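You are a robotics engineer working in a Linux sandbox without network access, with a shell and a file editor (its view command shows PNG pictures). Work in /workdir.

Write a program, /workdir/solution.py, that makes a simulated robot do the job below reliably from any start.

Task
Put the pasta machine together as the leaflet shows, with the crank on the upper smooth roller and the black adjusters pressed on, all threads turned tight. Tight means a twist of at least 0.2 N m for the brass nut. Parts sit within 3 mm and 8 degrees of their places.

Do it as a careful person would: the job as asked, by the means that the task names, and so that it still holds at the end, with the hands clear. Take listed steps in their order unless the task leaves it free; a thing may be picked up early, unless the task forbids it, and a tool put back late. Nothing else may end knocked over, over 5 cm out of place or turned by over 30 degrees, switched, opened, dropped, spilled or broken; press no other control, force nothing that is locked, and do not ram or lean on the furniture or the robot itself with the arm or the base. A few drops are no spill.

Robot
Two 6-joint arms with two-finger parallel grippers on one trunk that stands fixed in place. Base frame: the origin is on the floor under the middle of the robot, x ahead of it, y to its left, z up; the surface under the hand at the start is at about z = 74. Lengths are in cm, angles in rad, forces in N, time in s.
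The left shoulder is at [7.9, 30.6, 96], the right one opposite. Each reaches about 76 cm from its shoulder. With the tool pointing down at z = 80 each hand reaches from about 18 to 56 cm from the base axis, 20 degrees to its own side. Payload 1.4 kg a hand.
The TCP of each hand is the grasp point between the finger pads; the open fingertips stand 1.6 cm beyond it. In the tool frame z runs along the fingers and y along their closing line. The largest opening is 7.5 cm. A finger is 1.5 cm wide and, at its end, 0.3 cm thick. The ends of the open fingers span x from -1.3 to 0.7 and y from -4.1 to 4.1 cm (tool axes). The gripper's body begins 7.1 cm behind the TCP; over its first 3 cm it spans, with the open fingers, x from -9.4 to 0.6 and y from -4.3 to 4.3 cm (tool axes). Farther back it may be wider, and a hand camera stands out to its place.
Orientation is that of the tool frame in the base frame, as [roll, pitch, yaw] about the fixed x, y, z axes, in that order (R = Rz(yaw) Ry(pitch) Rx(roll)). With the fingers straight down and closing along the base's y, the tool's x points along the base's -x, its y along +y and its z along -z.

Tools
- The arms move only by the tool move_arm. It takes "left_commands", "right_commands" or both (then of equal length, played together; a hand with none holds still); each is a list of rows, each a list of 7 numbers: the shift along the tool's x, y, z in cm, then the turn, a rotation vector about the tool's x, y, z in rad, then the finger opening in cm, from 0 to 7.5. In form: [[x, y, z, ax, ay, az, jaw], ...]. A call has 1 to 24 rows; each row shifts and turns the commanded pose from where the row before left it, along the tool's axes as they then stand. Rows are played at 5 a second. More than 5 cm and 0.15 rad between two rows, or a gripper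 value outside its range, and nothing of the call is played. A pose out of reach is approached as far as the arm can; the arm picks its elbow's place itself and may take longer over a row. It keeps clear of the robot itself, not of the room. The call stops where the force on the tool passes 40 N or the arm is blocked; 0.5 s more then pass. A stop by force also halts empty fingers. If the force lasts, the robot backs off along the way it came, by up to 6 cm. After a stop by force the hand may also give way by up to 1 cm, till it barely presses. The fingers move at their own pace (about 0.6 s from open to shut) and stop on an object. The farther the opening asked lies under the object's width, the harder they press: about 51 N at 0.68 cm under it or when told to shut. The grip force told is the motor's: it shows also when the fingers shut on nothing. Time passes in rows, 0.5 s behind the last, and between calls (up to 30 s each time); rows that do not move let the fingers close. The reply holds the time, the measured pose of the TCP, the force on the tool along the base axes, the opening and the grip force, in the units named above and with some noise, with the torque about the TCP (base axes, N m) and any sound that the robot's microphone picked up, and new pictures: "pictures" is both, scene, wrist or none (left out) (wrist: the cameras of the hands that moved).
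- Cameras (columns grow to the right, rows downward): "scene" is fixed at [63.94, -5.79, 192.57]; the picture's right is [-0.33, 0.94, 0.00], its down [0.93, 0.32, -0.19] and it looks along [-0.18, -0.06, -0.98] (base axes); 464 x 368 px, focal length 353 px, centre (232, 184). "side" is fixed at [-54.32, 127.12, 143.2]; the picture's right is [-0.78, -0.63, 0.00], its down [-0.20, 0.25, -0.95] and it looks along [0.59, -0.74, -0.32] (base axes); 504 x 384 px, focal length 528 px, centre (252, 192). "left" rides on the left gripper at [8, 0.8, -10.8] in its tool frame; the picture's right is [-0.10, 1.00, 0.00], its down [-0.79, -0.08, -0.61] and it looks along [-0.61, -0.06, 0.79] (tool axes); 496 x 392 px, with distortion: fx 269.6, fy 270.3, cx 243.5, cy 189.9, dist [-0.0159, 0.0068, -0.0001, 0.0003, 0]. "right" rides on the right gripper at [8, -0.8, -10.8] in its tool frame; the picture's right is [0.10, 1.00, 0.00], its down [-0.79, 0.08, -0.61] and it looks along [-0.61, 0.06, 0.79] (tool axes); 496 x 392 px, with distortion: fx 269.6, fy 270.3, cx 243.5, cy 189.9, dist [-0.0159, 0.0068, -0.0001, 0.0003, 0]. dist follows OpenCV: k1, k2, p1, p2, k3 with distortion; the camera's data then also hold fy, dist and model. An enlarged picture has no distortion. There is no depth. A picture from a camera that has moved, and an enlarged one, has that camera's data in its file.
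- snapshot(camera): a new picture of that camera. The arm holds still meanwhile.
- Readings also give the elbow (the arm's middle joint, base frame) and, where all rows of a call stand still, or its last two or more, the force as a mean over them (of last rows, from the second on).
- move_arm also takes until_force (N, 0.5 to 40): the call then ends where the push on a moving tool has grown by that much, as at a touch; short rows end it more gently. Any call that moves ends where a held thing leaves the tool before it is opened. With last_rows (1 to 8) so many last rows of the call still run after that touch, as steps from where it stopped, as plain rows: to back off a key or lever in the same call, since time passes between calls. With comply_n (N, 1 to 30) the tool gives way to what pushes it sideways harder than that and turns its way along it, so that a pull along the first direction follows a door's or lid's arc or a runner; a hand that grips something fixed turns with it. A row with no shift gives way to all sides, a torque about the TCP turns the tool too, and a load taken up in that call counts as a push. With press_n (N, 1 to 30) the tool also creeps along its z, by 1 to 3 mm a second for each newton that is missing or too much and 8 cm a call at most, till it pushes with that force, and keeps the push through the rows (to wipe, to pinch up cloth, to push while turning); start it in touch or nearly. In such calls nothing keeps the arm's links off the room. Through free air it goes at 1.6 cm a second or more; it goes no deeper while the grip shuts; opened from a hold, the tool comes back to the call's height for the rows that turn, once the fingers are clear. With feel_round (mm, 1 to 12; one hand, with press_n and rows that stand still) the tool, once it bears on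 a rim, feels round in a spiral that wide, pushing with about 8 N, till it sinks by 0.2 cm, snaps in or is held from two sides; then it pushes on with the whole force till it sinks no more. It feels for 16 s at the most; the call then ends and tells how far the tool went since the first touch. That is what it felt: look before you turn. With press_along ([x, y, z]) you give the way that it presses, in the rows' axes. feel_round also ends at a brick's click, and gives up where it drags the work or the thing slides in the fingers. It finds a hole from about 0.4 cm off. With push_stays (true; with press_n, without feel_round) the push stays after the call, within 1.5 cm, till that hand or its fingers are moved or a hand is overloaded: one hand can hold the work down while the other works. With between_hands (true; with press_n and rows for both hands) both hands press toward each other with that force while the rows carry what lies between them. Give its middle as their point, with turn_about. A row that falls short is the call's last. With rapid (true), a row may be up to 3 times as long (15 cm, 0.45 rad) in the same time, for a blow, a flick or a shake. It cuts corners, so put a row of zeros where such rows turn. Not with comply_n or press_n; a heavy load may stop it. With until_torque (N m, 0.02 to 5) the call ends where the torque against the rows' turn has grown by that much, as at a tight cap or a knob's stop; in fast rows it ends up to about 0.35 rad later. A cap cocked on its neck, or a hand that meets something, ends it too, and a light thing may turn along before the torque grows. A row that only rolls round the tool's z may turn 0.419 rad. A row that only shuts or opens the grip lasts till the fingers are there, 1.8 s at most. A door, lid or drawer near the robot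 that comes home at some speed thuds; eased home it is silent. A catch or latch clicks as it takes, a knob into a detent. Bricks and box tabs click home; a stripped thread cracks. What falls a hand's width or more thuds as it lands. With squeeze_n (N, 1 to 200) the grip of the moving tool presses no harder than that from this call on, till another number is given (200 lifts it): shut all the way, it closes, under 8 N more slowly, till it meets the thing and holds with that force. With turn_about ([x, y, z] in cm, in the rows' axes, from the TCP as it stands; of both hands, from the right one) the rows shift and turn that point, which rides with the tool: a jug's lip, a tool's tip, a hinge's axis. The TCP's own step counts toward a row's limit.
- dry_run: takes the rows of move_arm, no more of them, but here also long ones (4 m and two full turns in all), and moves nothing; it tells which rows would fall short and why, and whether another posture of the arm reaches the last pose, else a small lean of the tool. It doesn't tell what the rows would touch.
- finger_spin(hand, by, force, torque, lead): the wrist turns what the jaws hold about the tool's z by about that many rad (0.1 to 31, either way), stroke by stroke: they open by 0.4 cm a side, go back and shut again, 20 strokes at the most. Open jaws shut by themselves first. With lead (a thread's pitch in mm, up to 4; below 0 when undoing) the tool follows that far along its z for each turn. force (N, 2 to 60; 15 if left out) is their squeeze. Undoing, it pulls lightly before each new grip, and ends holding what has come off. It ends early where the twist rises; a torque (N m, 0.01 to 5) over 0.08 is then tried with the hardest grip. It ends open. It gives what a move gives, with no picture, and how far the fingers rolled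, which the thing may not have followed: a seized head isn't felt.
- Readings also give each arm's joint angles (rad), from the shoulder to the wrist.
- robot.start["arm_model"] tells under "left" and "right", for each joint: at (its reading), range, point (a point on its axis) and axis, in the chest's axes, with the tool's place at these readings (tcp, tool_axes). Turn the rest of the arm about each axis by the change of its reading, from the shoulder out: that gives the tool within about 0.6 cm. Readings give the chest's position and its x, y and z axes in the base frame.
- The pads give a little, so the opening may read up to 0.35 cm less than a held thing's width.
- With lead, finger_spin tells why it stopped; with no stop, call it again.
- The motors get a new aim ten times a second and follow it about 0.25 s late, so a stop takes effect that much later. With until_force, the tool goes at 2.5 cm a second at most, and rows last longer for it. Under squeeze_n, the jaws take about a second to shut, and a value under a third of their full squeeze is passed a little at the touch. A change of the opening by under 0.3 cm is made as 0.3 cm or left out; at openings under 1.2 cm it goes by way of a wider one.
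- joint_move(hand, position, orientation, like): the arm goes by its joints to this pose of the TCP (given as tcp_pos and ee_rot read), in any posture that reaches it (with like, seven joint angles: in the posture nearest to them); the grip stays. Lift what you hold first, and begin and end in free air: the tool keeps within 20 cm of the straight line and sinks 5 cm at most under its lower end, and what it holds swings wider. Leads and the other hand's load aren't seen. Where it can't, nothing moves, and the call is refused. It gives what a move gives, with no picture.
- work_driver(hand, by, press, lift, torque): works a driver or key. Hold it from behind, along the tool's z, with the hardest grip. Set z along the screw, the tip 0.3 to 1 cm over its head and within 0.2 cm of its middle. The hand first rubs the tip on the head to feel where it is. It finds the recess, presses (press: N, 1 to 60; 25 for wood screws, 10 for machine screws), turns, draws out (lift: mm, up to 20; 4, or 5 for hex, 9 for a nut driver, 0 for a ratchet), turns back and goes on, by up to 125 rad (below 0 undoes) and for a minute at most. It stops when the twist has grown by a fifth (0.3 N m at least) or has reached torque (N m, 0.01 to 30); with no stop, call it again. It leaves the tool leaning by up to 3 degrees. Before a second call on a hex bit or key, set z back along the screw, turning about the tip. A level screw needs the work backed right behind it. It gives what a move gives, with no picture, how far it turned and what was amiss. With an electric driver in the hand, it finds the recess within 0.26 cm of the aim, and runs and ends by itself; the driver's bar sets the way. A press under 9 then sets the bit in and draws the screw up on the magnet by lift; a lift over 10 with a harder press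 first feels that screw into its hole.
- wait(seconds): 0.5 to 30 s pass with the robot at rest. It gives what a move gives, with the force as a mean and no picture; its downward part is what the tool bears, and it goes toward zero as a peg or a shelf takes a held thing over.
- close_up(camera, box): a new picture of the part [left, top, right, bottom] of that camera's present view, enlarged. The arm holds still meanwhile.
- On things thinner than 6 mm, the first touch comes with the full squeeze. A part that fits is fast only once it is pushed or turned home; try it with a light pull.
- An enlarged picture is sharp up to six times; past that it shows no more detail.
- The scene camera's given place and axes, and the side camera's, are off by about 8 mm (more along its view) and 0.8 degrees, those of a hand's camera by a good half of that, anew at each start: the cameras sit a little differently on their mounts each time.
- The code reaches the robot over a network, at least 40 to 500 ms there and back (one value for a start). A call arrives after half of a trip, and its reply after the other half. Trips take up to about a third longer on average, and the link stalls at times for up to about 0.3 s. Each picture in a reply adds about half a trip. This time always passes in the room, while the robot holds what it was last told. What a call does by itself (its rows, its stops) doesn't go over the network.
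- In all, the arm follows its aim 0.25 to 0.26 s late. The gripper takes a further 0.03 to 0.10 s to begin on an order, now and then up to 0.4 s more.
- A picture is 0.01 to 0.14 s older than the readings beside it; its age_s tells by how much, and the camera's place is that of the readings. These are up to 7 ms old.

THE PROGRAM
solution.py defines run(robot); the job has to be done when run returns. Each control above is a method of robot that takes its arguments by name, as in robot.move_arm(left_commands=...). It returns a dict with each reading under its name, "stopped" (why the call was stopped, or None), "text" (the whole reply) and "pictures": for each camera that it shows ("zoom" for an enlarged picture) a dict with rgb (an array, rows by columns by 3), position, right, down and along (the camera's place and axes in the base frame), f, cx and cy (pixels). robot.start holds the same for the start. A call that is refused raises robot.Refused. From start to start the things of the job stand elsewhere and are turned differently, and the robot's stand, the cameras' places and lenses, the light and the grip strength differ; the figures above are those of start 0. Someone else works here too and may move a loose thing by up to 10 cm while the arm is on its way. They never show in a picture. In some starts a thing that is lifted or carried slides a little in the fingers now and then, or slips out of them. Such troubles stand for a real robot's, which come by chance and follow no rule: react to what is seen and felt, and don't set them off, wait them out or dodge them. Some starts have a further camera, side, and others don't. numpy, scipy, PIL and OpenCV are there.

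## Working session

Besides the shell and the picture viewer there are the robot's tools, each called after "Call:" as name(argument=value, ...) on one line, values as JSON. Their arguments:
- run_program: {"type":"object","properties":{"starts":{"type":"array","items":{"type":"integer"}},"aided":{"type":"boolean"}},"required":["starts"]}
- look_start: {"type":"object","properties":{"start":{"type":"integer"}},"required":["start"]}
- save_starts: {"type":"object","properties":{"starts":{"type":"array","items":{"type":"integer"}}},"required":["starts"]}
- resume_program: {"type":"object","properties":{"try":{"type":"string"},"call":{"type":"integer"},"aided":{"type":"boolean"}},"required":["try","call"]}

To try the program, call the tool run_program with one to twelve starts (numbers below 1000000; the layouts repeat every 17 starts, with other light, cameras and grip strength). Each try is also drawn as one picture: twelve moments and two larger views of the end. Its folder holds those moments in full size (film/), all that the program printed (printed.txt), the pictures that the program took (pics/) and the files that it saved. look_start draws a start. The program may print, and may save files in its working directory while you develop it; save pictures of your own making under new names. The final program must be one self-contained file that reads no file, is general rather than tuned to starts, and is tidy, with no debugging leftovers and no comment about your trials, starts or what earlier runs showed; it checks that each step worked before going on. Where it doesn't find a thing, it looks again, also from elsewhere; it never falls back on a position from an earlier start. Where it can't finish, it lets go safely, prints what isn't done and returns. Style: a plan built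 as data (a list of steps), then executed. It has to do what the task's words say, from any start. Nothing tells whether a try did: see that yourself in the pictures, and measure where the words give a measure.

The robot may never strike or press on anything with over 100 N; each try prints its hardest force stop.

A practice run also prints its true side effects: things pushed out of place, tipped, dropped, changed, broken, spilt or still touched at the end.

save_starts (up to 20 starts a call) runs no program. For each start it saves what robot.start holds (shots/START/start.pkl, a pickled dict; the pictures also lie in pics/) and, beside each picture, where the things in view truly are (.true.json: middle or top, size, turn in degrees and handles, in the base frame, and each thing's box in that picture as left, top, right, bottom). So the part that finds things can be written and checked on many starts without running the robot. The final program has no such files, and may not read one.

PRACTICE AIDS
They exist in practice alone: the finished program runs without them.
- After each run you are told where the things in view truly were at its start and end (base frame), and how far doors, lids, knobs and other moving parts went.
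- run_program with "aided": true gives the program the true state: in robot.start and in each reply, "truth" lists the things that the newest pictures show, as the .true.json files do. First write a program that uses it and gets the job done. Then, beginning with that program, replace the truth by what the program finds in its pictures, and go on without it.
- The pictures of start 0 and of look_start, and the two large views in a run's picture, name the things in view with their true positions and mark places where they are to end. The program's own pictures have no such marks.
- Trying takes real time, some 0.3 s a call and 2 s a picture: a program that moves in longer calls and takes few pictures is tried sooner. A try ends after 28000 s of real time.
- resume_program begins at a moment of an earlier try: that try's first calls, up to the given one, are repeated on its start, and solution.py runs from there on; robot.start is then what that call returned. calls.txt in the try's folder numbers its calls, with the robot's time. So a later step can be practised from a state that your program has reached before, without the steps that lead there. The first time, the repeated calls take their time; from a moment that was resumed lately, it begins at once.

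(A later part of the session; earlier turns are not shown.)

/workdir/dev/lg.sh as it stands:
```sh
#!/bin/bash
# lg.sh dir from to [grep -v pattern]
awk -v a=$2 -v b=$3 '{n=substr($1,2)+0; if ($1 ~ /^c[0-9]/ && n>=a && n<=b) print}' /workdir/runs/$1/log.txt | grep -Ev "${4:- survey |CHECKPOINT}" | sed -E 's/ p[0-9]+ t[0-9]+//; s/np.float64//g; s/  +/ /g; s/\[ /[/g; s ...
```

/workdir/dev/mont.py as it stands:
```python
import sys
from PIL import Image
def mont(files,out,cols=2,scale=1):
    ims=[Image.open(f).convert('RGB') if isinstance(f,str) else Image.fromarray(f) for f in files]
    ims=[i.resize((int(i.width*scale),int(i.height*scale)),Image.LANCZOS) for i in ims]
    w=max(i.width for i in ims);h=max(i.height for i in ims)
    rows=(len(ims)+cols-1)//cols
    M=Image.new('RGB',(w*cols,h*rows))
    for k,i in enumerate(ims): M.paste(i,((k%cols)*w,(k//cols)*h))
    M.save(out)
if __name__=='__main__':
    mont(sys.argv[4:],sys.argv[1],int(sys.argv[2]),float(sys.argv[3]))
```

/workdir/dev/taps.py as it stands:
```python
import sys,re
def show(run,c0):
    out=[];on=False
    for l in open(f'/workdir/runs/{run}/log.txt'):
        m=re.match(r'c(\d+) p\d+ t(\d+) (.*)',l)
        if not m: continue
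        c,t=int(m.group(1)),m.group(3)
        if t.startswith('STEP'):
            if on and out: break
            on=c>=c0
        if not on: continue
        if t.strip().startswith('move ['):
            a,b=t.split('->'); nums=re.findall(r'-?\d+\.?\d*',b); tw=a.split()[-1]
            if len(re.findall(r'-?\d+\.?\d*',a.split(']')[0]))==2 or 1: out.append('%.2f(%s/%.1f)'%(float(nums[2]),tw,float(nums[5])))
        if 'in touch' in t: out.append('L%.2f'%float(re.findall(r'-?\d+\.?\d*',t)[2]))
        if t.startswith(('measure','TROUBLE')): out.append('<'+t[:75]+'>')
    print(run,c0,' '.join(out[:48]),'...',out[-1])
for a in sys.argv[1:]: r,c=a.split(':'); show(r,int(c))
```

Call:
run_program(starts=[151,148,137,128,167,135], aided=true)

```text
start 151: the program ran to its end; ended at 285 s after 154 calls; force stops 0; side effects: pm frame1 is still touched; picture: runs/073_start151/film.png
truly, at the start (base frame, cm): machine base middle [49.9, 2.4, 80.6], turned -91.0 degrees; smooth roller middle [47.2, 34.4, 76.6], turned -100.0 degrees; ribbed roller middle [53.6, 33.3, 76.6], turned -100.0 degrees; smooth roller middle [70.6, 27.7, 75.4], turned 6.0 degrees; ribbed roller middle [40.8, 35.5, 76.6], turned -100.0 degrees; slide block middle [63.7, 15.1, 75.0], turned 156.0 degrees; slide block middle [50.4, 17.8, 75.0], turned 21.0 degrees; side frame middle [54.7, -24.0, 79.9], turned -90.0 degrees; top bar middle [28.9, -20.2, 75.1], turned -177.0 degrees; slide block middle [66.6, 10.1, 75.0], turned 177.0 degrees; slide block middle [60.8, 9.8, 75.0], turned 13.0 degrees; side frame middle [54.7, -31.0, 79.9], turned -90.0 degrees; top bar middle [38.4, -31.7, 76.3], turned 95.0 degrees; gear guard middle [64.5, -1.1, 79.4], turned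 140.0 degrees; crank handle middle [33.7, -7.0, 75.0], turned -94.0 degrees; brass nut middle [52.6, -14.8, 74.9], turned -46.0 degrees
truly, at the end (base frame, cm): machine base middle [40.8, 1.6, 80.6], turned -92.0 degrees; smooth roller middle [47.2, 34.4, 76.6], turned -100.0 degrees; ribbed roller middle [53.6, 33.3, 76.6], turned -100.0 degrees; smooth roller middle [70.6, 27.7, 75.4], turned 6.0 degrees; ribbed roller middle [40.8, 35.5, 76.6], turned -100.0 degrees; slide block middle [63.7, 15.1, 75.0], turned 156.0 degrees; slide block middle [50.4, 17.8, 75.0], turned 21.0 degrees; side frame middle [40.4, -8.4, 80.3], turned -92.0 degrees; top bar middle [28.9, -20.2, 75.1], turned -177.0 degrees; slide block middle [66.6, 10.1, 75.0], turned 177.0 degrees; slide block middle [60.8, 9.8, 75.0], turned 13.0 degrees; side frame middle [41.1, 8.1, 80.3], turned -92.0 degrees; top bar middle [38.4, -31.7, 76.3], turned 95.0 degrees; gear guard middle [64.5, -1.1, 79.4], turned 140.0 degrees; crank handle middle [41.8, -48.0, 75.0], turned 119.0 degrees; brass nut middle [52.6, -14.8, 74.9], turned -46.0 degrees
the pasta machine is put together

start 148: the program ran to its end; ended at 699 s after 342 calls; force stops 0; side effects: none; picture: runs/073_start148/film.png
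truly, at the start (base frame, cm): machine base middle [62.1, 6.4, 80.6], turned 72.0 degrees; smooth roller middle [46.5, 42.7, 76.6], turned -85.0 degrees; ribbed roller middle [53.0, 43.3, 76.6], turned -85.0 degrees; smooth roller middle [59.4, 43.8, 76.6], turned -85.0 degrees; ribbed roller middle [40.0, 42.2, 76.6], turned -85.0 degrees; slide block middle [34.4, 40.8, 75.0], turned 123.0 degrees; slide block middle [39.6, -0.9, 75.0], turned 174.0 degrees; side frame middle [58.4, -14.6, 79.9], turned -81.0 degrees; top bar middle [62.5, -16.9, 75.9], turned 98.0 degrees; slide block middle [34.6, 45.7, 75.0], turned 154.0 degrees; slide block middle [55.6, 23.7, 75.0], turned -176.0 degrees; side frame middle [59.5, -21.5, 79.9], turned -81.0 degrees; top bar middle [40.0, -15.9, 76.3], turned -61.0 degrees; gear guard middle [73.7, 34.7, 79.4], turned -73.0 degrees; crank handle middle [40.5, 8.1, 75.0], turned -122.0 degrees; brass nut middle [47.2, 21.7, 74.9], turned 149.0 degrees
truly, at the end (base frame, cm): machine base middle [37.6, 6.2, 80.6], turned 80.0 degrees; smooth roller middle [46.5, 42.7, 76.6], turned -85.0 degrees; ribbed roller middle [53.0, 43.3, 76.6], turned -85.0 degrees; smooth roller middle [59.4, 43.8, 76.6], turned -85.0 degrees; ribbed roller middle [40.0, 42.2, 76.6], turned -85.0 degrees; slide block middle [34.4, 40.8, 75.0], turned 123.0 degrees; slide block middle [45.7, -37.6, 75.0], turned 121.0 degrees; side frame middle [36.6, -0.2, 80.3], turned -99.0 degrees; top bar middle [62.5, -16.9, 75.9], turned 98.0 degrees; slide block middle [34.6, 45.7, 75.0], turned 154.0 degrees; slide block middle [55.6, 23.7, 75.0], turned -176.0 degrees; side frame middle [39.4, 16.2, 80.3], turned -100.0 degrees; top bar middle [40.0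, -15.9, 76.3], turned -61.0 degrees; gear guard middle [73.7, 34.7, 79.4], turned -73.0 degrees; crank handle middle [60.2, -34.1, 75.0], turned -179.0 degrees; brass nut middle [48.2, -24.0, 74.9], turned 143.0 degrees
fit the side frame at the crank end: the side frame slipped out of the fingers
the pasta machine is put together

start 137: the program ran to its end; ended at 713 s after 396 calls; force stops 0; side effects: none; picture: runs/073_start137/film.png
truly, at the start (base frame, cm): machine base middle [59.0, 14.0, 80.6], turned -81.0 degrees; smooth roller middle [39.7, 46.3, 76.6], turned -103.0 degrees; ribbed roller middle [46.1, 44.9, 76.6], turned -103.0 degrees; smooth roller middle [59.0, 50.1, 75.5], turned 36.0 degrees; ribbed roller middle [33.4, 47.7, 76.6], turned -103.0 degrees; slide block middle [44.7, 12.1, 75.0], turned -59.0 degrees; slide block middle [40.6, 20.9, 75.0], turned -87.0 degrees; side frame middle [54.7, -14.0, 79.9], turned -90.0 degrees; top bar middle [34.2, -12.9, 76.3], turned -110.0 degrees; slide block middle [30.7, 14.4, 75.0], turned 76.0 degrees; slide block middle [45.5, -6.3, 75.0], turned 95.0 degrees; side frame middle [54.7, -21.0, 79.9], turned -90.0 degrees; top bar middle [65.7, -6.5, 75.1], turned -80.0 degrees; gear guard middle [65.7, 33.8, 79.4], turned -101.0 degrees; crank handle middle [41.7, 3.8, 75.0], turned -78.0 degrees; brass nut middle [61.6, -28.5, 74.9], turned -106.0 degrees
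truly, at the end (base frame, cm): machine base middle [42.1, 5.6, 80.6], turned -100.0 degrees; smooth roller middle [39.7, 46.3, 76.6], turned -103.0 degrees; ribbed roller middle [46.1, 44.9, 76.6], turned -103.0 degrees; smooth roller middle [59.0, 50.1, 75.5], turned 36.0 degrees; ribbed roller middle [33.4, 47.7, 76.6], turned -103.0 degrees; slide block middle [40.2, 30.1, 75.0], turned -30.0 degrees; slide block middle [47.5, 31.3, 75.0], turned -120.0 degrees; side frame middle [43.2, 11.9, 80.3], turned -100.0 degrees; top bar middle [34.2, -12.9, 76.3], turned -110.0 degrees; slide block middle [30.7, 14.4, 75.0], turned 76.0 degrees; slide block middle [55.2, -30.1, 75.0], turned 120.0 degrees; side frame middle [40.4, -4.4, 80.3], turned -100.0 degrees; top bar middle [65.7, -6.5, 75.1], turned -80.0 degrees; gear guard middle [65.7, 33.8, 79.4], turned -101.0 degrees; crank handle middle [42.7, -33.0, 75.0], turned 179.0 degrees; brass nut middle [61.6, -28.5, 74.9], turned -106.0 degrees
bring the base within reach: the slide block is not where it was
fit the side frame at the crank end: the side frame at the crank end jams
the pasta machine is put together

start 128: the program ran to its end; ended at 364 s after 205 calls; force stops 0; side effects: pm frame0 is still touched; picture: runs/073_start128/film.png
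truly, at the start (base frame, cm): machine base middle [51.3, 11.0, 80.6], turned -91.0 degrees; smooth roller middle [39.2, 40.0, 76.6], turned -91.0 degrees; ribbed roller middle [45.7, 39.8, 76.6], turned -91.0 degrees; smooth roller middle [52.2, 39.7, 76.6], turned -91.0 degrees; ribbed roller middle [32.7, 40.1, 76.6], turned -91.0 degrees; slide block middle [72.0, 31.9, 75.0], turned -72.0 degrees; slide block middle [38.4, 17.1, 75.0], turned 123.0 degrees; side frame middle [64.9, -19.5, 79.9], turned -119.0 degrees; top bar middle [39.8, -24.9, 76.3], turned 100.0 degrees; slide block middle [33.7, 16.2, 75.0], turned 27.0 degrees; slide block middle [46.1, -9.4, 75.0], turned -63.0 degrees; side frame middle [61.5, -25.6, 79.9], turned -119.0 degrees; top bar middle [61.1, -10.1, 75.1], turned 92.0 degrees; gear guard middle [64.0, 2.9, 79.4], turned -165.0 degrees; crank handle middle [36.6, 2.4, 75.0], turned -110.0 degrees; brass nut middle [55.4, -39.5, 74.9], turned 56.0 degrees
truly, at the end (base frame, cm): machine base middle [43.6, 2.1, 80.6], turned -90.0 degrees; smooth roller middle [39.2, 40.0, 76.6], turned -91.0 degrees; ribbed roller middle [45.7, 39.8, 76.6], turned -91.0 degrees; smooth roller middle [52.2, 39.7, 76.6], turned -91.0 degrees; ribbed roller middle [32.7, 40.1, 76.6], turned -91.0 degrees; slide block middle [72.0, 31.9, 75.0], turned -72.0 degrees; slide block middle [60.2, 32.3, 75.0], turned 90.0 degrees; side frame middle [43.6, 8.5, 80.3], turned -90.0 degrees; top bar middle [39.8, -24.9, 76.3], turned 100.0 degrees; slide block middle [33.7, 16.2, 75.0], turned 27.0 degrees; slide block middle [48.9, -34.4, 75.0], turned -121.0 degrees; side frame middle [43.5, -8.0, 80.3], turned -90.0 degrees; top bar middle [61.1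, -10.1, 75.1], turned 92.0 degrees; gear guard middle [64.0, 2.9, 79.4], turned -165.0 degrees; crank handle middle [42.7, -43.4, 75.0], turned 149.0 degrees; brass nut middle [55.4, -39.5, 74.9], turned 56.0 degrees
the pasta machine is put together

start 167: the program ran to its end; ended at 354 s after 180 calls; force stops 0; side effects: none; picture: runs/073_start167/film.png
truly, at the start (base frame, cm): machine base middle [55.4, 6.3, 80.6], turned -89.0 degrees; smooth roller middle [45.7, 34.1, 76.6], turned -74.0 degrees; ribbed roller middle [51.9, 35.9, 76.6], turned -74.0 degrees; smooth roller middle [68.4, 43.5, 75.3], turned -83.0 degrees; ribbed roller middle [39.5, 32.2, 76.6], turned -74.0 degrees; slide block middle [67.3, 0.7, 75.0], turned 104.0 degrees; slide block middle [38.5, -13.2, 75.0], turned 165.0 degrees; side frame middle [56.3, -24.2, 79.9], turned -69.0 degrees; top bar middle [38.4, -26.6, 76.1], turned -136.0 degrees; slide block middle [77.4, 28.9, 75.0], turned 139.0 degrees; slide block middle [34.2, -13.1, 75.0], turned -180.0 degrees; side frame middle [58.8, -30.7, 79.9], turned -69.0 degrees; top bar middle [39.2, -44.0, 75.1], turned -164.0 degrees; gear guard middle [70.5, 17.0, 79.4], turned -26.0 degrees; crank handle middle [42.4, -2.1, 75.0], turned -90.0 degrees; brass nut middle [71.1, -25.3, 74.9], turned -180.0 degrees
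truly, at the end (base frame, cm): machine base middle [42.5, 4.1, 80.6], turned -92.0 degrees; smooth roller middle [45.7, 34.1, 76.6], turned -74.0 degrees; ribbed roller middle [51.9, 35.9, 76.6], turned -74.0 degrees; smooth roller middle [68.4, 43.5, 75.3], turned -83.0 degrees; ribbed roller middle [39.5, 32.2, 76.6], turned -74.0 degrees; slide block middle [43.7, -37.2, 75.0], turned 60.0 degrees; slide block middle [38.5, -13.2, 75.0], turned 165.0 degrees; side frame middle [42.7, 10.6, 80.3], turned -92.0 degrees; top bar middle [38.4, -26.6, 76.1], turned -136.0 degrees; slide block middle [77.4, 28.9, 75.0], turned 139.0 degrees; slide block middle [34.2, -13.1, 75.0], turned -180.0 degrees; side frame middle [42.2, -6.0, 80.3], turned -92.0 degrees; top bar middle [39.2, -44.0, 75.1], turned -164.0 degrees; gear guard middle [70.5, 17.0, 79.4], turned -26.0 degrees; crank handle middle [50.9, -47.5, 75.0], turned 120.0 degrees; brass nut middle [71.1, -25.3, 74.9], turned -180.0 degrees
the pasta machine is put together

start 135: the program ran to its end; ended at 327 s after 189 calls; force stops 0; side effects: none; picture: runs/073_start135/film.png
truly, at the start (base frame, cm): machine base middle [55.3, 7.3, 80.6], turned -88.0 degrees; smooth roller middle [44.9, 35.9, 76.6], turned -91.0 degrees; ribbed roller middle [63.2, 45.6, 75.3], turned 95.0 degrees; smooth roller middle [57.9, 35.8, 76.6], turned -91.0 degrees; ribbed roller middle [38.4, 36.0, 76.6], turned -91.0 degrees; slide block middle [40.6, 21.2, 75.0], turned -160.0 degrees; slide block middle [52.5, 24.0, 75.0], turned 91.0 degrees; side frame middle [68.0, -17.5, 79.9], turned -89.0 degrees; top bar middle [57.3, -34.5, 75.1], turned 39.0 degrees; slide block middle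 [36.2, 17.1, 75.0], turned 91.0 degrees; slide block middle [39.9, -2.8, 75.0], turned 99.0 degrees; side frame middle [68.1, -24.5, 79.9], turned -89.0 degrees; top bar middle [34.8, -22.3, 75.1], turned -7.0 degrees; gear guard middle [71.0, 7.9, 79.4], turned -12.0 degrees; crank handle middle [39.2, 6.8, 75.0], turned -89.0 degrees; brass nut middle [60.6, -11.1, 74.9], turned 31.0 degrees
truly, at the end (base frame, cm): machine base middle [42.4, -0.8, 80.6], turned -93.0 degrees; smooth roller middle [44.9, 35.9, 76.6], turned -91.0 degrees; ribbed roller middle [63.2, 45.6, 75.3], turned 95.0 degrees; smooth roller middle [57.9, 35.8, 76.6], turned -91.0 degrees; ribbed roller middle [38.4, 36.0, 76.6], turned -91.0 degrees; slide block middle [40.6, 21.2, 75.0], turned -160.0 degrees; slide block middle [52.5, 24.0, 75.0], turned 91.0 degrees; side frame middle [41.9, -10.9, 80.3], turned -93.0 degrees; top bar middle [57.3, -34.5, 75.1], turned 39.0 degrees; slide block middle [36.2, 17.1, 75.0], turned 91.0 degrees; slide block middle [41.0, -46.8, 75.0], turned 60.0 degrees; side frame middle [42.8, 5.7, 80.3], turned -93.0 degrees; top bar middle [34.8, -22.3, 75.1], turned -7.0 degrees; gear guard middle [71.0, 7.9, 79.4], turned -12.0 degrees; crank handle middle [49.7, -45.4, 75.0], turned 179.0 degrees; brass nut middle [60.6, -11.1, 74.9], turned 31.0 degrees
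the pasta machine is put together
```

```bash
cd /workdir; for s in 151 148 137 128 167 135; do for c in $(grep "STEP fit the side" runs/073_start$s/log.txt | sed 's/^c\([0-9]*\).*/\1/'); do python3 dev/taps.py 073_start$s:$c | sed 's/ \.\.\. .*//' | cut -c1-900; done; done
```

```text
073_start151 105 10.93(0.0/-0.2) -0.20(0.0/-0.2) <measure side frame support 0.81 seen 202 [ 0.   -0.   -0.08] [-0.06 -0.65  >
073_start151 126 11.00(0.0/-0.6) 0.11(0.0/-0.5) <measure side frame support 0.73 seen 165 [-0.01  0.   -0.01] [-0.1  -0.02  >
073_start148 221 <TROUBLE the side frame slipped out of the fingers >
073_start148 295 10.97(0.0/-0.0) -0.16(0.0/0.1) <measure side frame support 0.76 seen 165 [ 0.   -0.   -0.14] [ 0.31  0.16 ->
073_start148 319 10.89(0.0/-0.3) -0.30(0.0/0.1) <measure side frame support 0.79 seen 246 [-0.01  0.   -0.21] [-0.26 -0.06 ->
073_start137 208 12.01(0.0/-0.4) L12.12 12.09(-0.0/0.5) L12.03 12.08(0.0/-0.4) L12.02 11.95(0.0/-0.5) L12.03 12.07(-0.0/0.3) 12.08(0.0/-0.5) 12.06(-0.0/-0.3) L12.01 12.08(-0.0/-0.4) 10.61(0.0/0.0) 12.00(-0.0/0.1) L12.02 12.08(0.0/-0.0) 11.98(0.0/-0.3) 12.11(-0.0/-0.5) L11.84 10.73(0.0/-0.0) 11.70(-0.0/-0.1) 11.77(0.0/-0.5) L11.98 10.55(0.0/0.3) 11.94(-0.0/0.0) 10.95(0.0/0.4) L10.89 11.81(-0.0/0.3) 11.90(-0.0/-0.0) 10.47(0.0/0.1) L10.37 11.72(-0.0/-0.3) 11.82(0.0/-0.2) 10.57(0.0/-0.1) L10.60 11.80(-0.0/-0.5) 10.78(0.0/-0.6) 11.74(-0.0/0.1) L11.98 12.01(-0.0/-0.5) 10.39(0.0/0.1) 10.88(-0.0/-0.9) 10.42(0.0/0.4) 10.42(0.0/0.2) 10.44(0.0/-0.1) 10.57(0.0/0.3) 10.56(0.0/0.2)
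073_start137 325 10.58(0.0/0.0) 0.91(0.0/0.5) L1.03 1.01(0.0/0.1) 0.12(1.3/1.9) <measure side frame support 0.84 seen 213 [-0.02  0.    0.01] [-0.29 -0.39 ->
073_start137 344 12.28(0.0/0.1) L12.27 12.59(-0.0/0.3) L12.59 12.61(0.0/-0.3) L12.61 12.41(0.0/-0.6) 1.39(0.0/0.2) L1.49 1.47(0.0/0.6) 1.34(1.3/1.8) 1.48(-1.3/-1.1) 1.35(2.6/3.2) 1.49(-2.6/-2.1) 0.57(1.3/2.2) <measure side frame support 0.68 seen 157 [-0.01 -0.    0.44] [-0.38  0.1   > <measure side frame support 0.85 seen 236 [ 0.02 -0.   -0.06] [-0.28  0.57  >
073_start128 157 10.76(0.0/-0.4) -0.22(0.0/-0.1) <measure side frame support 0.79 seen 249 [-0.01  0.   -0.14] [-0.2  -0.48  >
073_start128 178 11.02(0.0/-0.3) -0.12(0.0/-0.1) -0.11(0.0/0.0) <measure side frame support 0.74 seen 164 [-0.01  0.   -0.01] [-0.28 -0.6   >
073_start167 118 11.05(0.0/0.2) -0.06(0.0/-0.0) <measure side frame support 0.78 seen 258 [ 0.    0.   -0.04] [-0.15 -0.79  >
073_start167 141 11.38(0.0/-0.2) 0.78(0.0/-0.1) 0.79(0.0/-0.4) L0.82 0.94(0.0/-0.0) 0.91(1.3/1.4) 0.98(-1.3/-1.6) 0.93(2.6/2.7) 0.97(-2.6/-2.5) 0.85(1.3/1.2) <measure side frame support 0.82 seen 154 [-0.03 -0.    0.04] [ 0.03 -0.76 ->
073_start135 127 11.14(0.0/-0.1) -0.14(0.0/0.3) -0.15(0.0/0.1) <measure side frame support 0.69 seen 99 [-0.   -0.   -0.16] [ 0.2   0.36 -0>
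073_start135 155 12.14(0.0/0.5) L12.09 10.68(-0.0/-0.1) 0.74(0.0/0.5) L0.58 -0.12(0.0/0.3) <measure side frame support 0.71 seen 158 [ 0.02  0.   -0.06] [0.13 0.62 1.5>
```

```bash
cd /workdir; bash dev/lg.sh 073_start137 205 345 "rivals|survey" | grep -vE "move [0-9]" | cut -c1-150 | awk 'NR<=48 || NR>128'
```

```text
c205 sight right support .76 seen 829 strain 15.6 [.09 -.13 -.19] [-.22 .51 -.27]
c205 sight right support .83 seen 826 strain 6.5 [.14 -.04 -.37] [-.09 .47 -.64]
c208 sight right support .77 seen 888 strain 1.4 [.06 .08 .05] [.06 -.16 .09]
c208 CHECKPOINT 3 real 404 cpu 54
c208 STEP gather the far parts
c208 CHECKPOINT 4 real 408 cpu 59
c208 STEP fit the side frame at the crank end
c210 thing side frame score .84 [.14 .02 -.18] turn .3 [54.55 -20.86 79.7]
c210 pick right side frame off .22 .3 room 1.90 margin 1.27
c215 closing [-.08 -.07 -.03]
c219 held side frame support .84 seen 214 [.15 -.13 .07] [.22 1.09 -.45] width 1.38
c222 sight right support .87 seen 94 strain .7 [-.03 .02 0.] [.02 .06 .1]
c222 held side frame support .84 seen 218 [.02 -.01 .02] [.02 -.75 .04] width 1.38
c222 approach room [.16 2.95] [1.09 .69] [.04 .54 13.33] [.81 .05 -.35]
c224 move [12.3 10.6] [0. 0. 0.] .0 -> [.06 .27 12.01] [1.02 .27 -.43] [-1.6, -1.0, 8.7]
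c225 sight right support .83 seen 108 strain .1 [0. -.01 -.01] [-.03 .02 .01]
c225 held side frame support .72 seen 214 [-.01 .04 .01] [.17 2.34 .16] width 1.38
c225 held side frame support .74 seen 225 [.01 .27 -.15] [-1.42 .76 -1.98] width 1.38
c225 in touch [-.19 .19 12.12] [.28 .33 2.01]
c227 move [12.3 10.6] [.12 -.13 0.] -.0 -> [.16 .21 12.09] [1.03 .04 .52] [-1.9, .0, 10.3]
c228 sight right support .83 seen 99 strain .1 [0. -.01 -0.] [-.01 -.01 0.]
c228 held side frame support .74 seen 228 [.04 .01 -.02] [-.08 .21 -0.] width 1.38
c228 held side frame support .74 seen 229 [.02 0. -.05] [-.13 -.9 .03] width 1.38
c228 in touch [.16 .27 12.03] [1.94 .12 .57]
c230 move [12.3 10.6] [.02 -.3 0.] .0 -> [-.35 .14 12.08] [1.19 1.08 -.36] [-3.1, -.2, 10.7]
c231 sight right support .77 seen 104 strain .6 [-.01 -.03 -.01] [-.02 .04 .02]
c231 held side frame support .71 seen 231 [.03 .01 .03] [-.01 -.23 -.12] width 1.38
c231 held side frame support .71 seen 231 [.02 0. -.04] [-.01 -.3 -.12] width 1.38
c231 in touch [-.34 .17 12.02] [1.48 .99 -.24]
c233 move [12.3 10.6] [.29 -.33 0.] .0 -> [-.01 .68 11.95] [2.35 .79 -.54] [-1.0, .8, 8.2]
c234 sight right support .82 seen 75 strain .0 [0. -0. 0.] [0. -.01 -0.]
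c234 sight right support .88 seen 76 strain .1 [.03 .12 0.] [.04 -.01 .04]
c235 sight None support .84 seen 468 strain 2.9 [-.16 .02 -.01] [-.01 -.02 .1]
c235 held side frame support .66 seen 227 [.03 -0. .02] [-.03 .09 .15] width 1.38
c235 held side frame support .66 seen 224 [.01 -0. -.05] [.03 1.19 .12] width 1.38
c235 in touch [-.01 .58 12.03] [1.23 .89 -.62]
c237 move [12.3 10.6] [.17 -.76 0.] -.0 -> [-.46 .28 12.07] [2.51 .9 .3] [-2.2, 1.1, 8.9]
c239 move [12.3 10.6] [.62 -1.03 0.] .0 -> [-.05 .12 12.08] [2.23 1.42 -.46] [-2.0, 1.4, 9.8]
c241 move [12.3 10.6] [.57 -.81 0.] -.0 -> [0. .41 12.06] [2.86 .86 -.35] [-2.2, .6, 9.7]
c242 sight right support .85 seen 71 strain .1 [.01 0. .01] [.01 -.02 -.01]
c242 sight right support .89 seen 72 strain .1 [.02 .1 .01] [.05 -.03 .01]
c243 sight None support .85 seen 470 strain .6 [-.05 .01 -.02] [-0. -.01 .04]
c243 held side frame support .62 seen 226 [.02 .01 -.02] [-.04 -.24 .01] width 1.38
c243 held side frame support .63 seen 226 [.03 0. -.03] [-.03 .06 -.01] width 1.38
c243 in touch [-.01 .43 12.01] [2.81 .88 -.31]
c245 move [12.3 10.6] [.52 -1.2 0.] -.0 -> [-.08 -.3 12.08] [2.04 1.3 -.36] [-1.1, .2, 9.4]
c247 move [12.3 10.6] [.76 -.85 0.] .0 -> [1. -.98 10.61] [-.06 -.53 .02] [-.3, -.4, -1.7]
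c251 move [12.3 10.6] [-.13 -.14 0.] -.0 -> [-.7 .46 12.] [2.03 .58 .14] [-1.7, 1.1, 8.3]
```

```bash
cd /workdir; bash dev/lg.sh 073_start137 300 343 "rivals|survey" | cut -c1-140 | grep -vE "sight|held" ; ls runs/073_start137/ov | grep -E "^02(19|22|25|28|42).*jpg|^03(2|3).*jpg" | tr '\n' ' '; cd runs/073_start137/ov; python3 /workdir/dev/mont.py /tmp/m.png 3 1.0 0219_held.jpg 0222_held.jpg 0222_machine.jpg 0225_held.jpg 0243_held.jpg 0242_machine.jpg
```

```text
c300 move [12.3 10.6] [.67 -.83 0.] .0 -> [.9 -.55 10.78] [.34 -.08 -.64] [-1.0, .5, -2.2]
c301 move 13.0 [.9 -.55 0.] .0 -> [1.1 -.73 12.91] [-.29 -.26 -.05] [-.3, -.1, -4.2]
c302 move 13.409846089020922 [-.19 .06 0.] -.0 -> [-.02 -.08 13.42] [-.22 -.16 .05] [-1.9, -2.7, -4.1]
c303 move 12.7 [0. 0. 0.] .0 -> [.16 .09 12.65] [.17 -.2 -.27] [2.7, 1.8, -2.7]
c304 move [12.3 10.6] [-.19 .06 0.] -.0 -> [-.9 .77 11.74] [1.39 1.1 .11] [-.4, .1, 9.0]
c305 in touch [-1. .52 11.98] [.13 1.01 .21]
c306 move 13.0 [-1. .52 0.] .0 -> [-.9 .56 12.93] [.01 -.19 -.28] [-2.2, -2.0, -4.0]
c307 move 13.426385230940728 [.4 -.92 0.] -.0 -> [.29 -.78 13.61] [.17 .38 -.19] [1.4, 1.9, -1.7]
c308 move 12.7 [0. 0. 0.] .0 -> [.07 .04 12.8] [.15 .2 -.06] [-2.1, -1.6, -3.2]
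c309 move [12.3 10.6] [.4 -.92 0.] -.0 -> [.03 .19 12.01] [2.87 .42 -.48] [-1.0, .1, 7.5]
c310 move 13.0 [.76 -.63 0.] .0 -> [.8 -.52 13.03] [.06 .07 -.07] [.9, .1, -5.5]
c311 move [12.3 10.6] [.76 -.63 0.] .0 -> [.87 -.85 10.39] [-.16 -.24 .12] [.3, -.9, -2.0]
c312 move 13.0 [.87 -.85 0.] .0 -> [.97 -.83 12.93] [-.3 -.35 -.11] [-.7, -.6, -4.1]
c313 move 13.430643757179435 [-.31 -.02 0.] -.0 -> [-.18 -.08 13.51] [-.02 .06 .04] [-1.2, -3.0, -4.0]
c314 move 12.7 [0. 0. 0.] .0 -> [.11 -.23 12.4] [-.27 -.4 .11] [1.0, 1.9, -2.4]
c315 move [12.3 10.6] [-.31 -.02 0.] -.0 -> [-.21 .93 10.88] [2.57 -.6 -.86] [.8, -1.7, -2.2]
c316 move 7.383990255656119 [0. 0. 0.] .0 -> [-.27 1.2 10.45] [3.92 .21 .48] [-6.4, .6, 15.7]
c317 move 6.950010271922054 [0. 0. 0.] .0 -> [-.3 1.25 10.45] [4.22 .47 .42] [-6.0, -1.3, 17.4]
c318 move [7.95] [-.15 .63 0.] .0 -> [-.21 1.15 10.42] [2.79 -.22 .43] [-5.7, -2.6, 6.0]
c319 move [10.92 7.92] [-.02 .73 0.] .0 -> [-.33 .9 10.42] [1.16 .98 .22] [-7.1, -.6, 15.3]
c320 move [10.92 7.92] [-.37 .4 0.] .0 -> [-.25 1.18 10.44] [3.09 -.37 -.12] [-4.9, -.4, 14.1]
c321 move [10.94 7.94] [.1 .4 0.] .0 -> [-.27 1.14 10.57] [1.92 1.32 .33] [-6.1, .6, 16.0]
c322 move [11.07 8.07] [-.22 .96 0.] .0 -> [-.27 1.03 10.56] [1.15 .77 .25] [-7.2, -.4, 15.4]
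c324 move 14.4 [-.25 1.06 0.] .0 -> [-.25 1.2 14.31] [-.16 -.12 .26] [-2.0, -1.4, -3.5]
c324 TROUBLE the side frame at the crank end jams 
c325 STEP fit the side frame at the crank end
c330 approach room [.1 2.95] [.9 .88] [-.02 .14 13.06] [.12 -.17 .15]
c331 move [12.3 10.6] [0. 0. 0.] .0 -> [-.18 .13 10.58] [.48 .32 .02] [1.2, -.6, -1.7]
c332 move 7.081190369441165 [0. 0. 0.] .0 -> [-.24 .18 6.94] [.34 .48 -.07] [.1, 1.0, -1.7]
c333 move 3.4417274067407275 [0. 0. 0.] .0 -> [-.27 .28 3.44] [.48 .46 -.2] [.2, -.1, .4]
c334 move 1.3199999999999998 [0. 0. 0.] .0 -> [-.38 .2 1.3] [.42 .46 -0.] [1.4, .3, -.6]
c335 move [.92 -.78] [0. 0. 0.] .0 -> [-.41 .31 .91] [.87 .45 .54] [-7.7, -.7, 11.6]
c336 in touch [-.4 .19 1.03] [.04 .62 .39]
c337 move 1.631909174368643 [0. 0. 0.] .0 -> [-.26 .26 1.88] [.69 .27 .03] [1.0, -1.0, -4.2]
c338 move [.92 -1.08] [0. 0. 0.] .0 -> [-.36 .36 1.01] [1.3 .68 .1] [-7.6, -.3, 12.9]
c339 move 1.6105120733376768 [0. 0. 0.] 1.3 -> [-.27 .33 2.13] [.94 .56 1.08] [.6, .4, -4.6]
c340 move [.92 -1.08] [0. 0. 0.] 1.3 -> [-.32 .31 .12] [1.05 .39 1.86] [-5.5, -.5, 9.6]
0219_held.jpg 0222_held.jpg 0222_machine.jpg 0225_held.jpg 0225_machine.jpg 0228_held.jpg 0228_machine.jpg 0242_machine.jpg 0326_held.jpg 0329_machine.jpg 0330_held.jpg 0330_machine.jpg 0336_held.jpg 0336_machine.jpg 
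```

View /tmp/m.png

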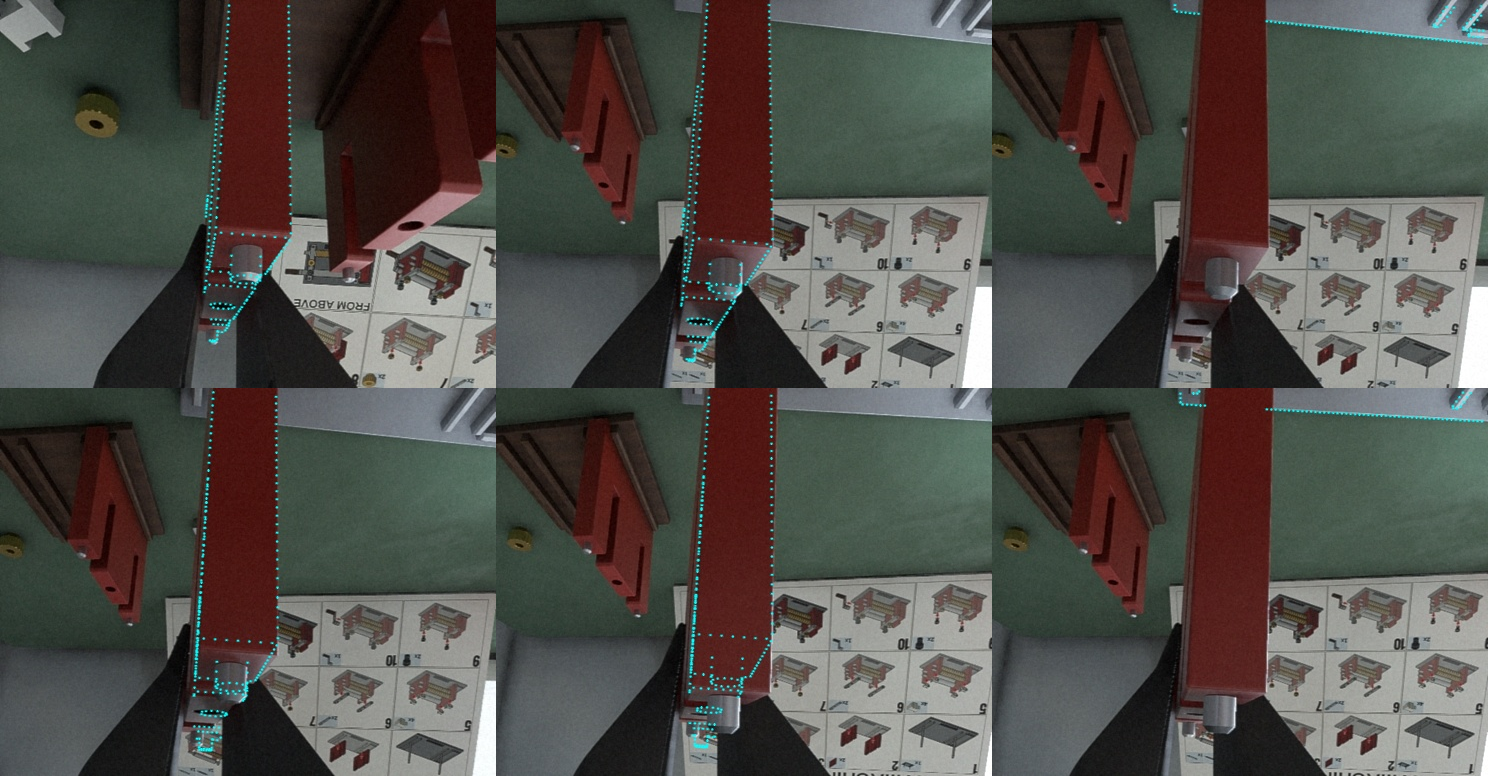

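```bash
cd /workdir; ls; wc -l src/*; ls runs | tail -8
```

```text
dev
keep
log.txt
pics
rec.pkl
runs
shots
solution.py
src
start0
    86 src/a_geom.py
    87 src/b_kin.py
   188 src/c_shape.py
    53 src/c_tground.py
   117 src/d_parts.py
    44 src/d_tool.py
   355 src/e_view.py
   242 src/f_find.py
   184 src/g_kinds.py
   113 src/h_calib.py
   226 src/i_arm.py
   386 src/j_world.py
   255 src/k_motion.py
   192 src/l_plan.py
   244 src/m_handle.py
   410 src/m_seat.py
   119 src/m_thread.py
    73 src/m_tpress.py
   129 src/n_job.py
   109 src/o_run.py
  3612 total
070_start151
072_start151
073_start128
073_start135
073_start137
073_start148
073_start151
073_start167
```

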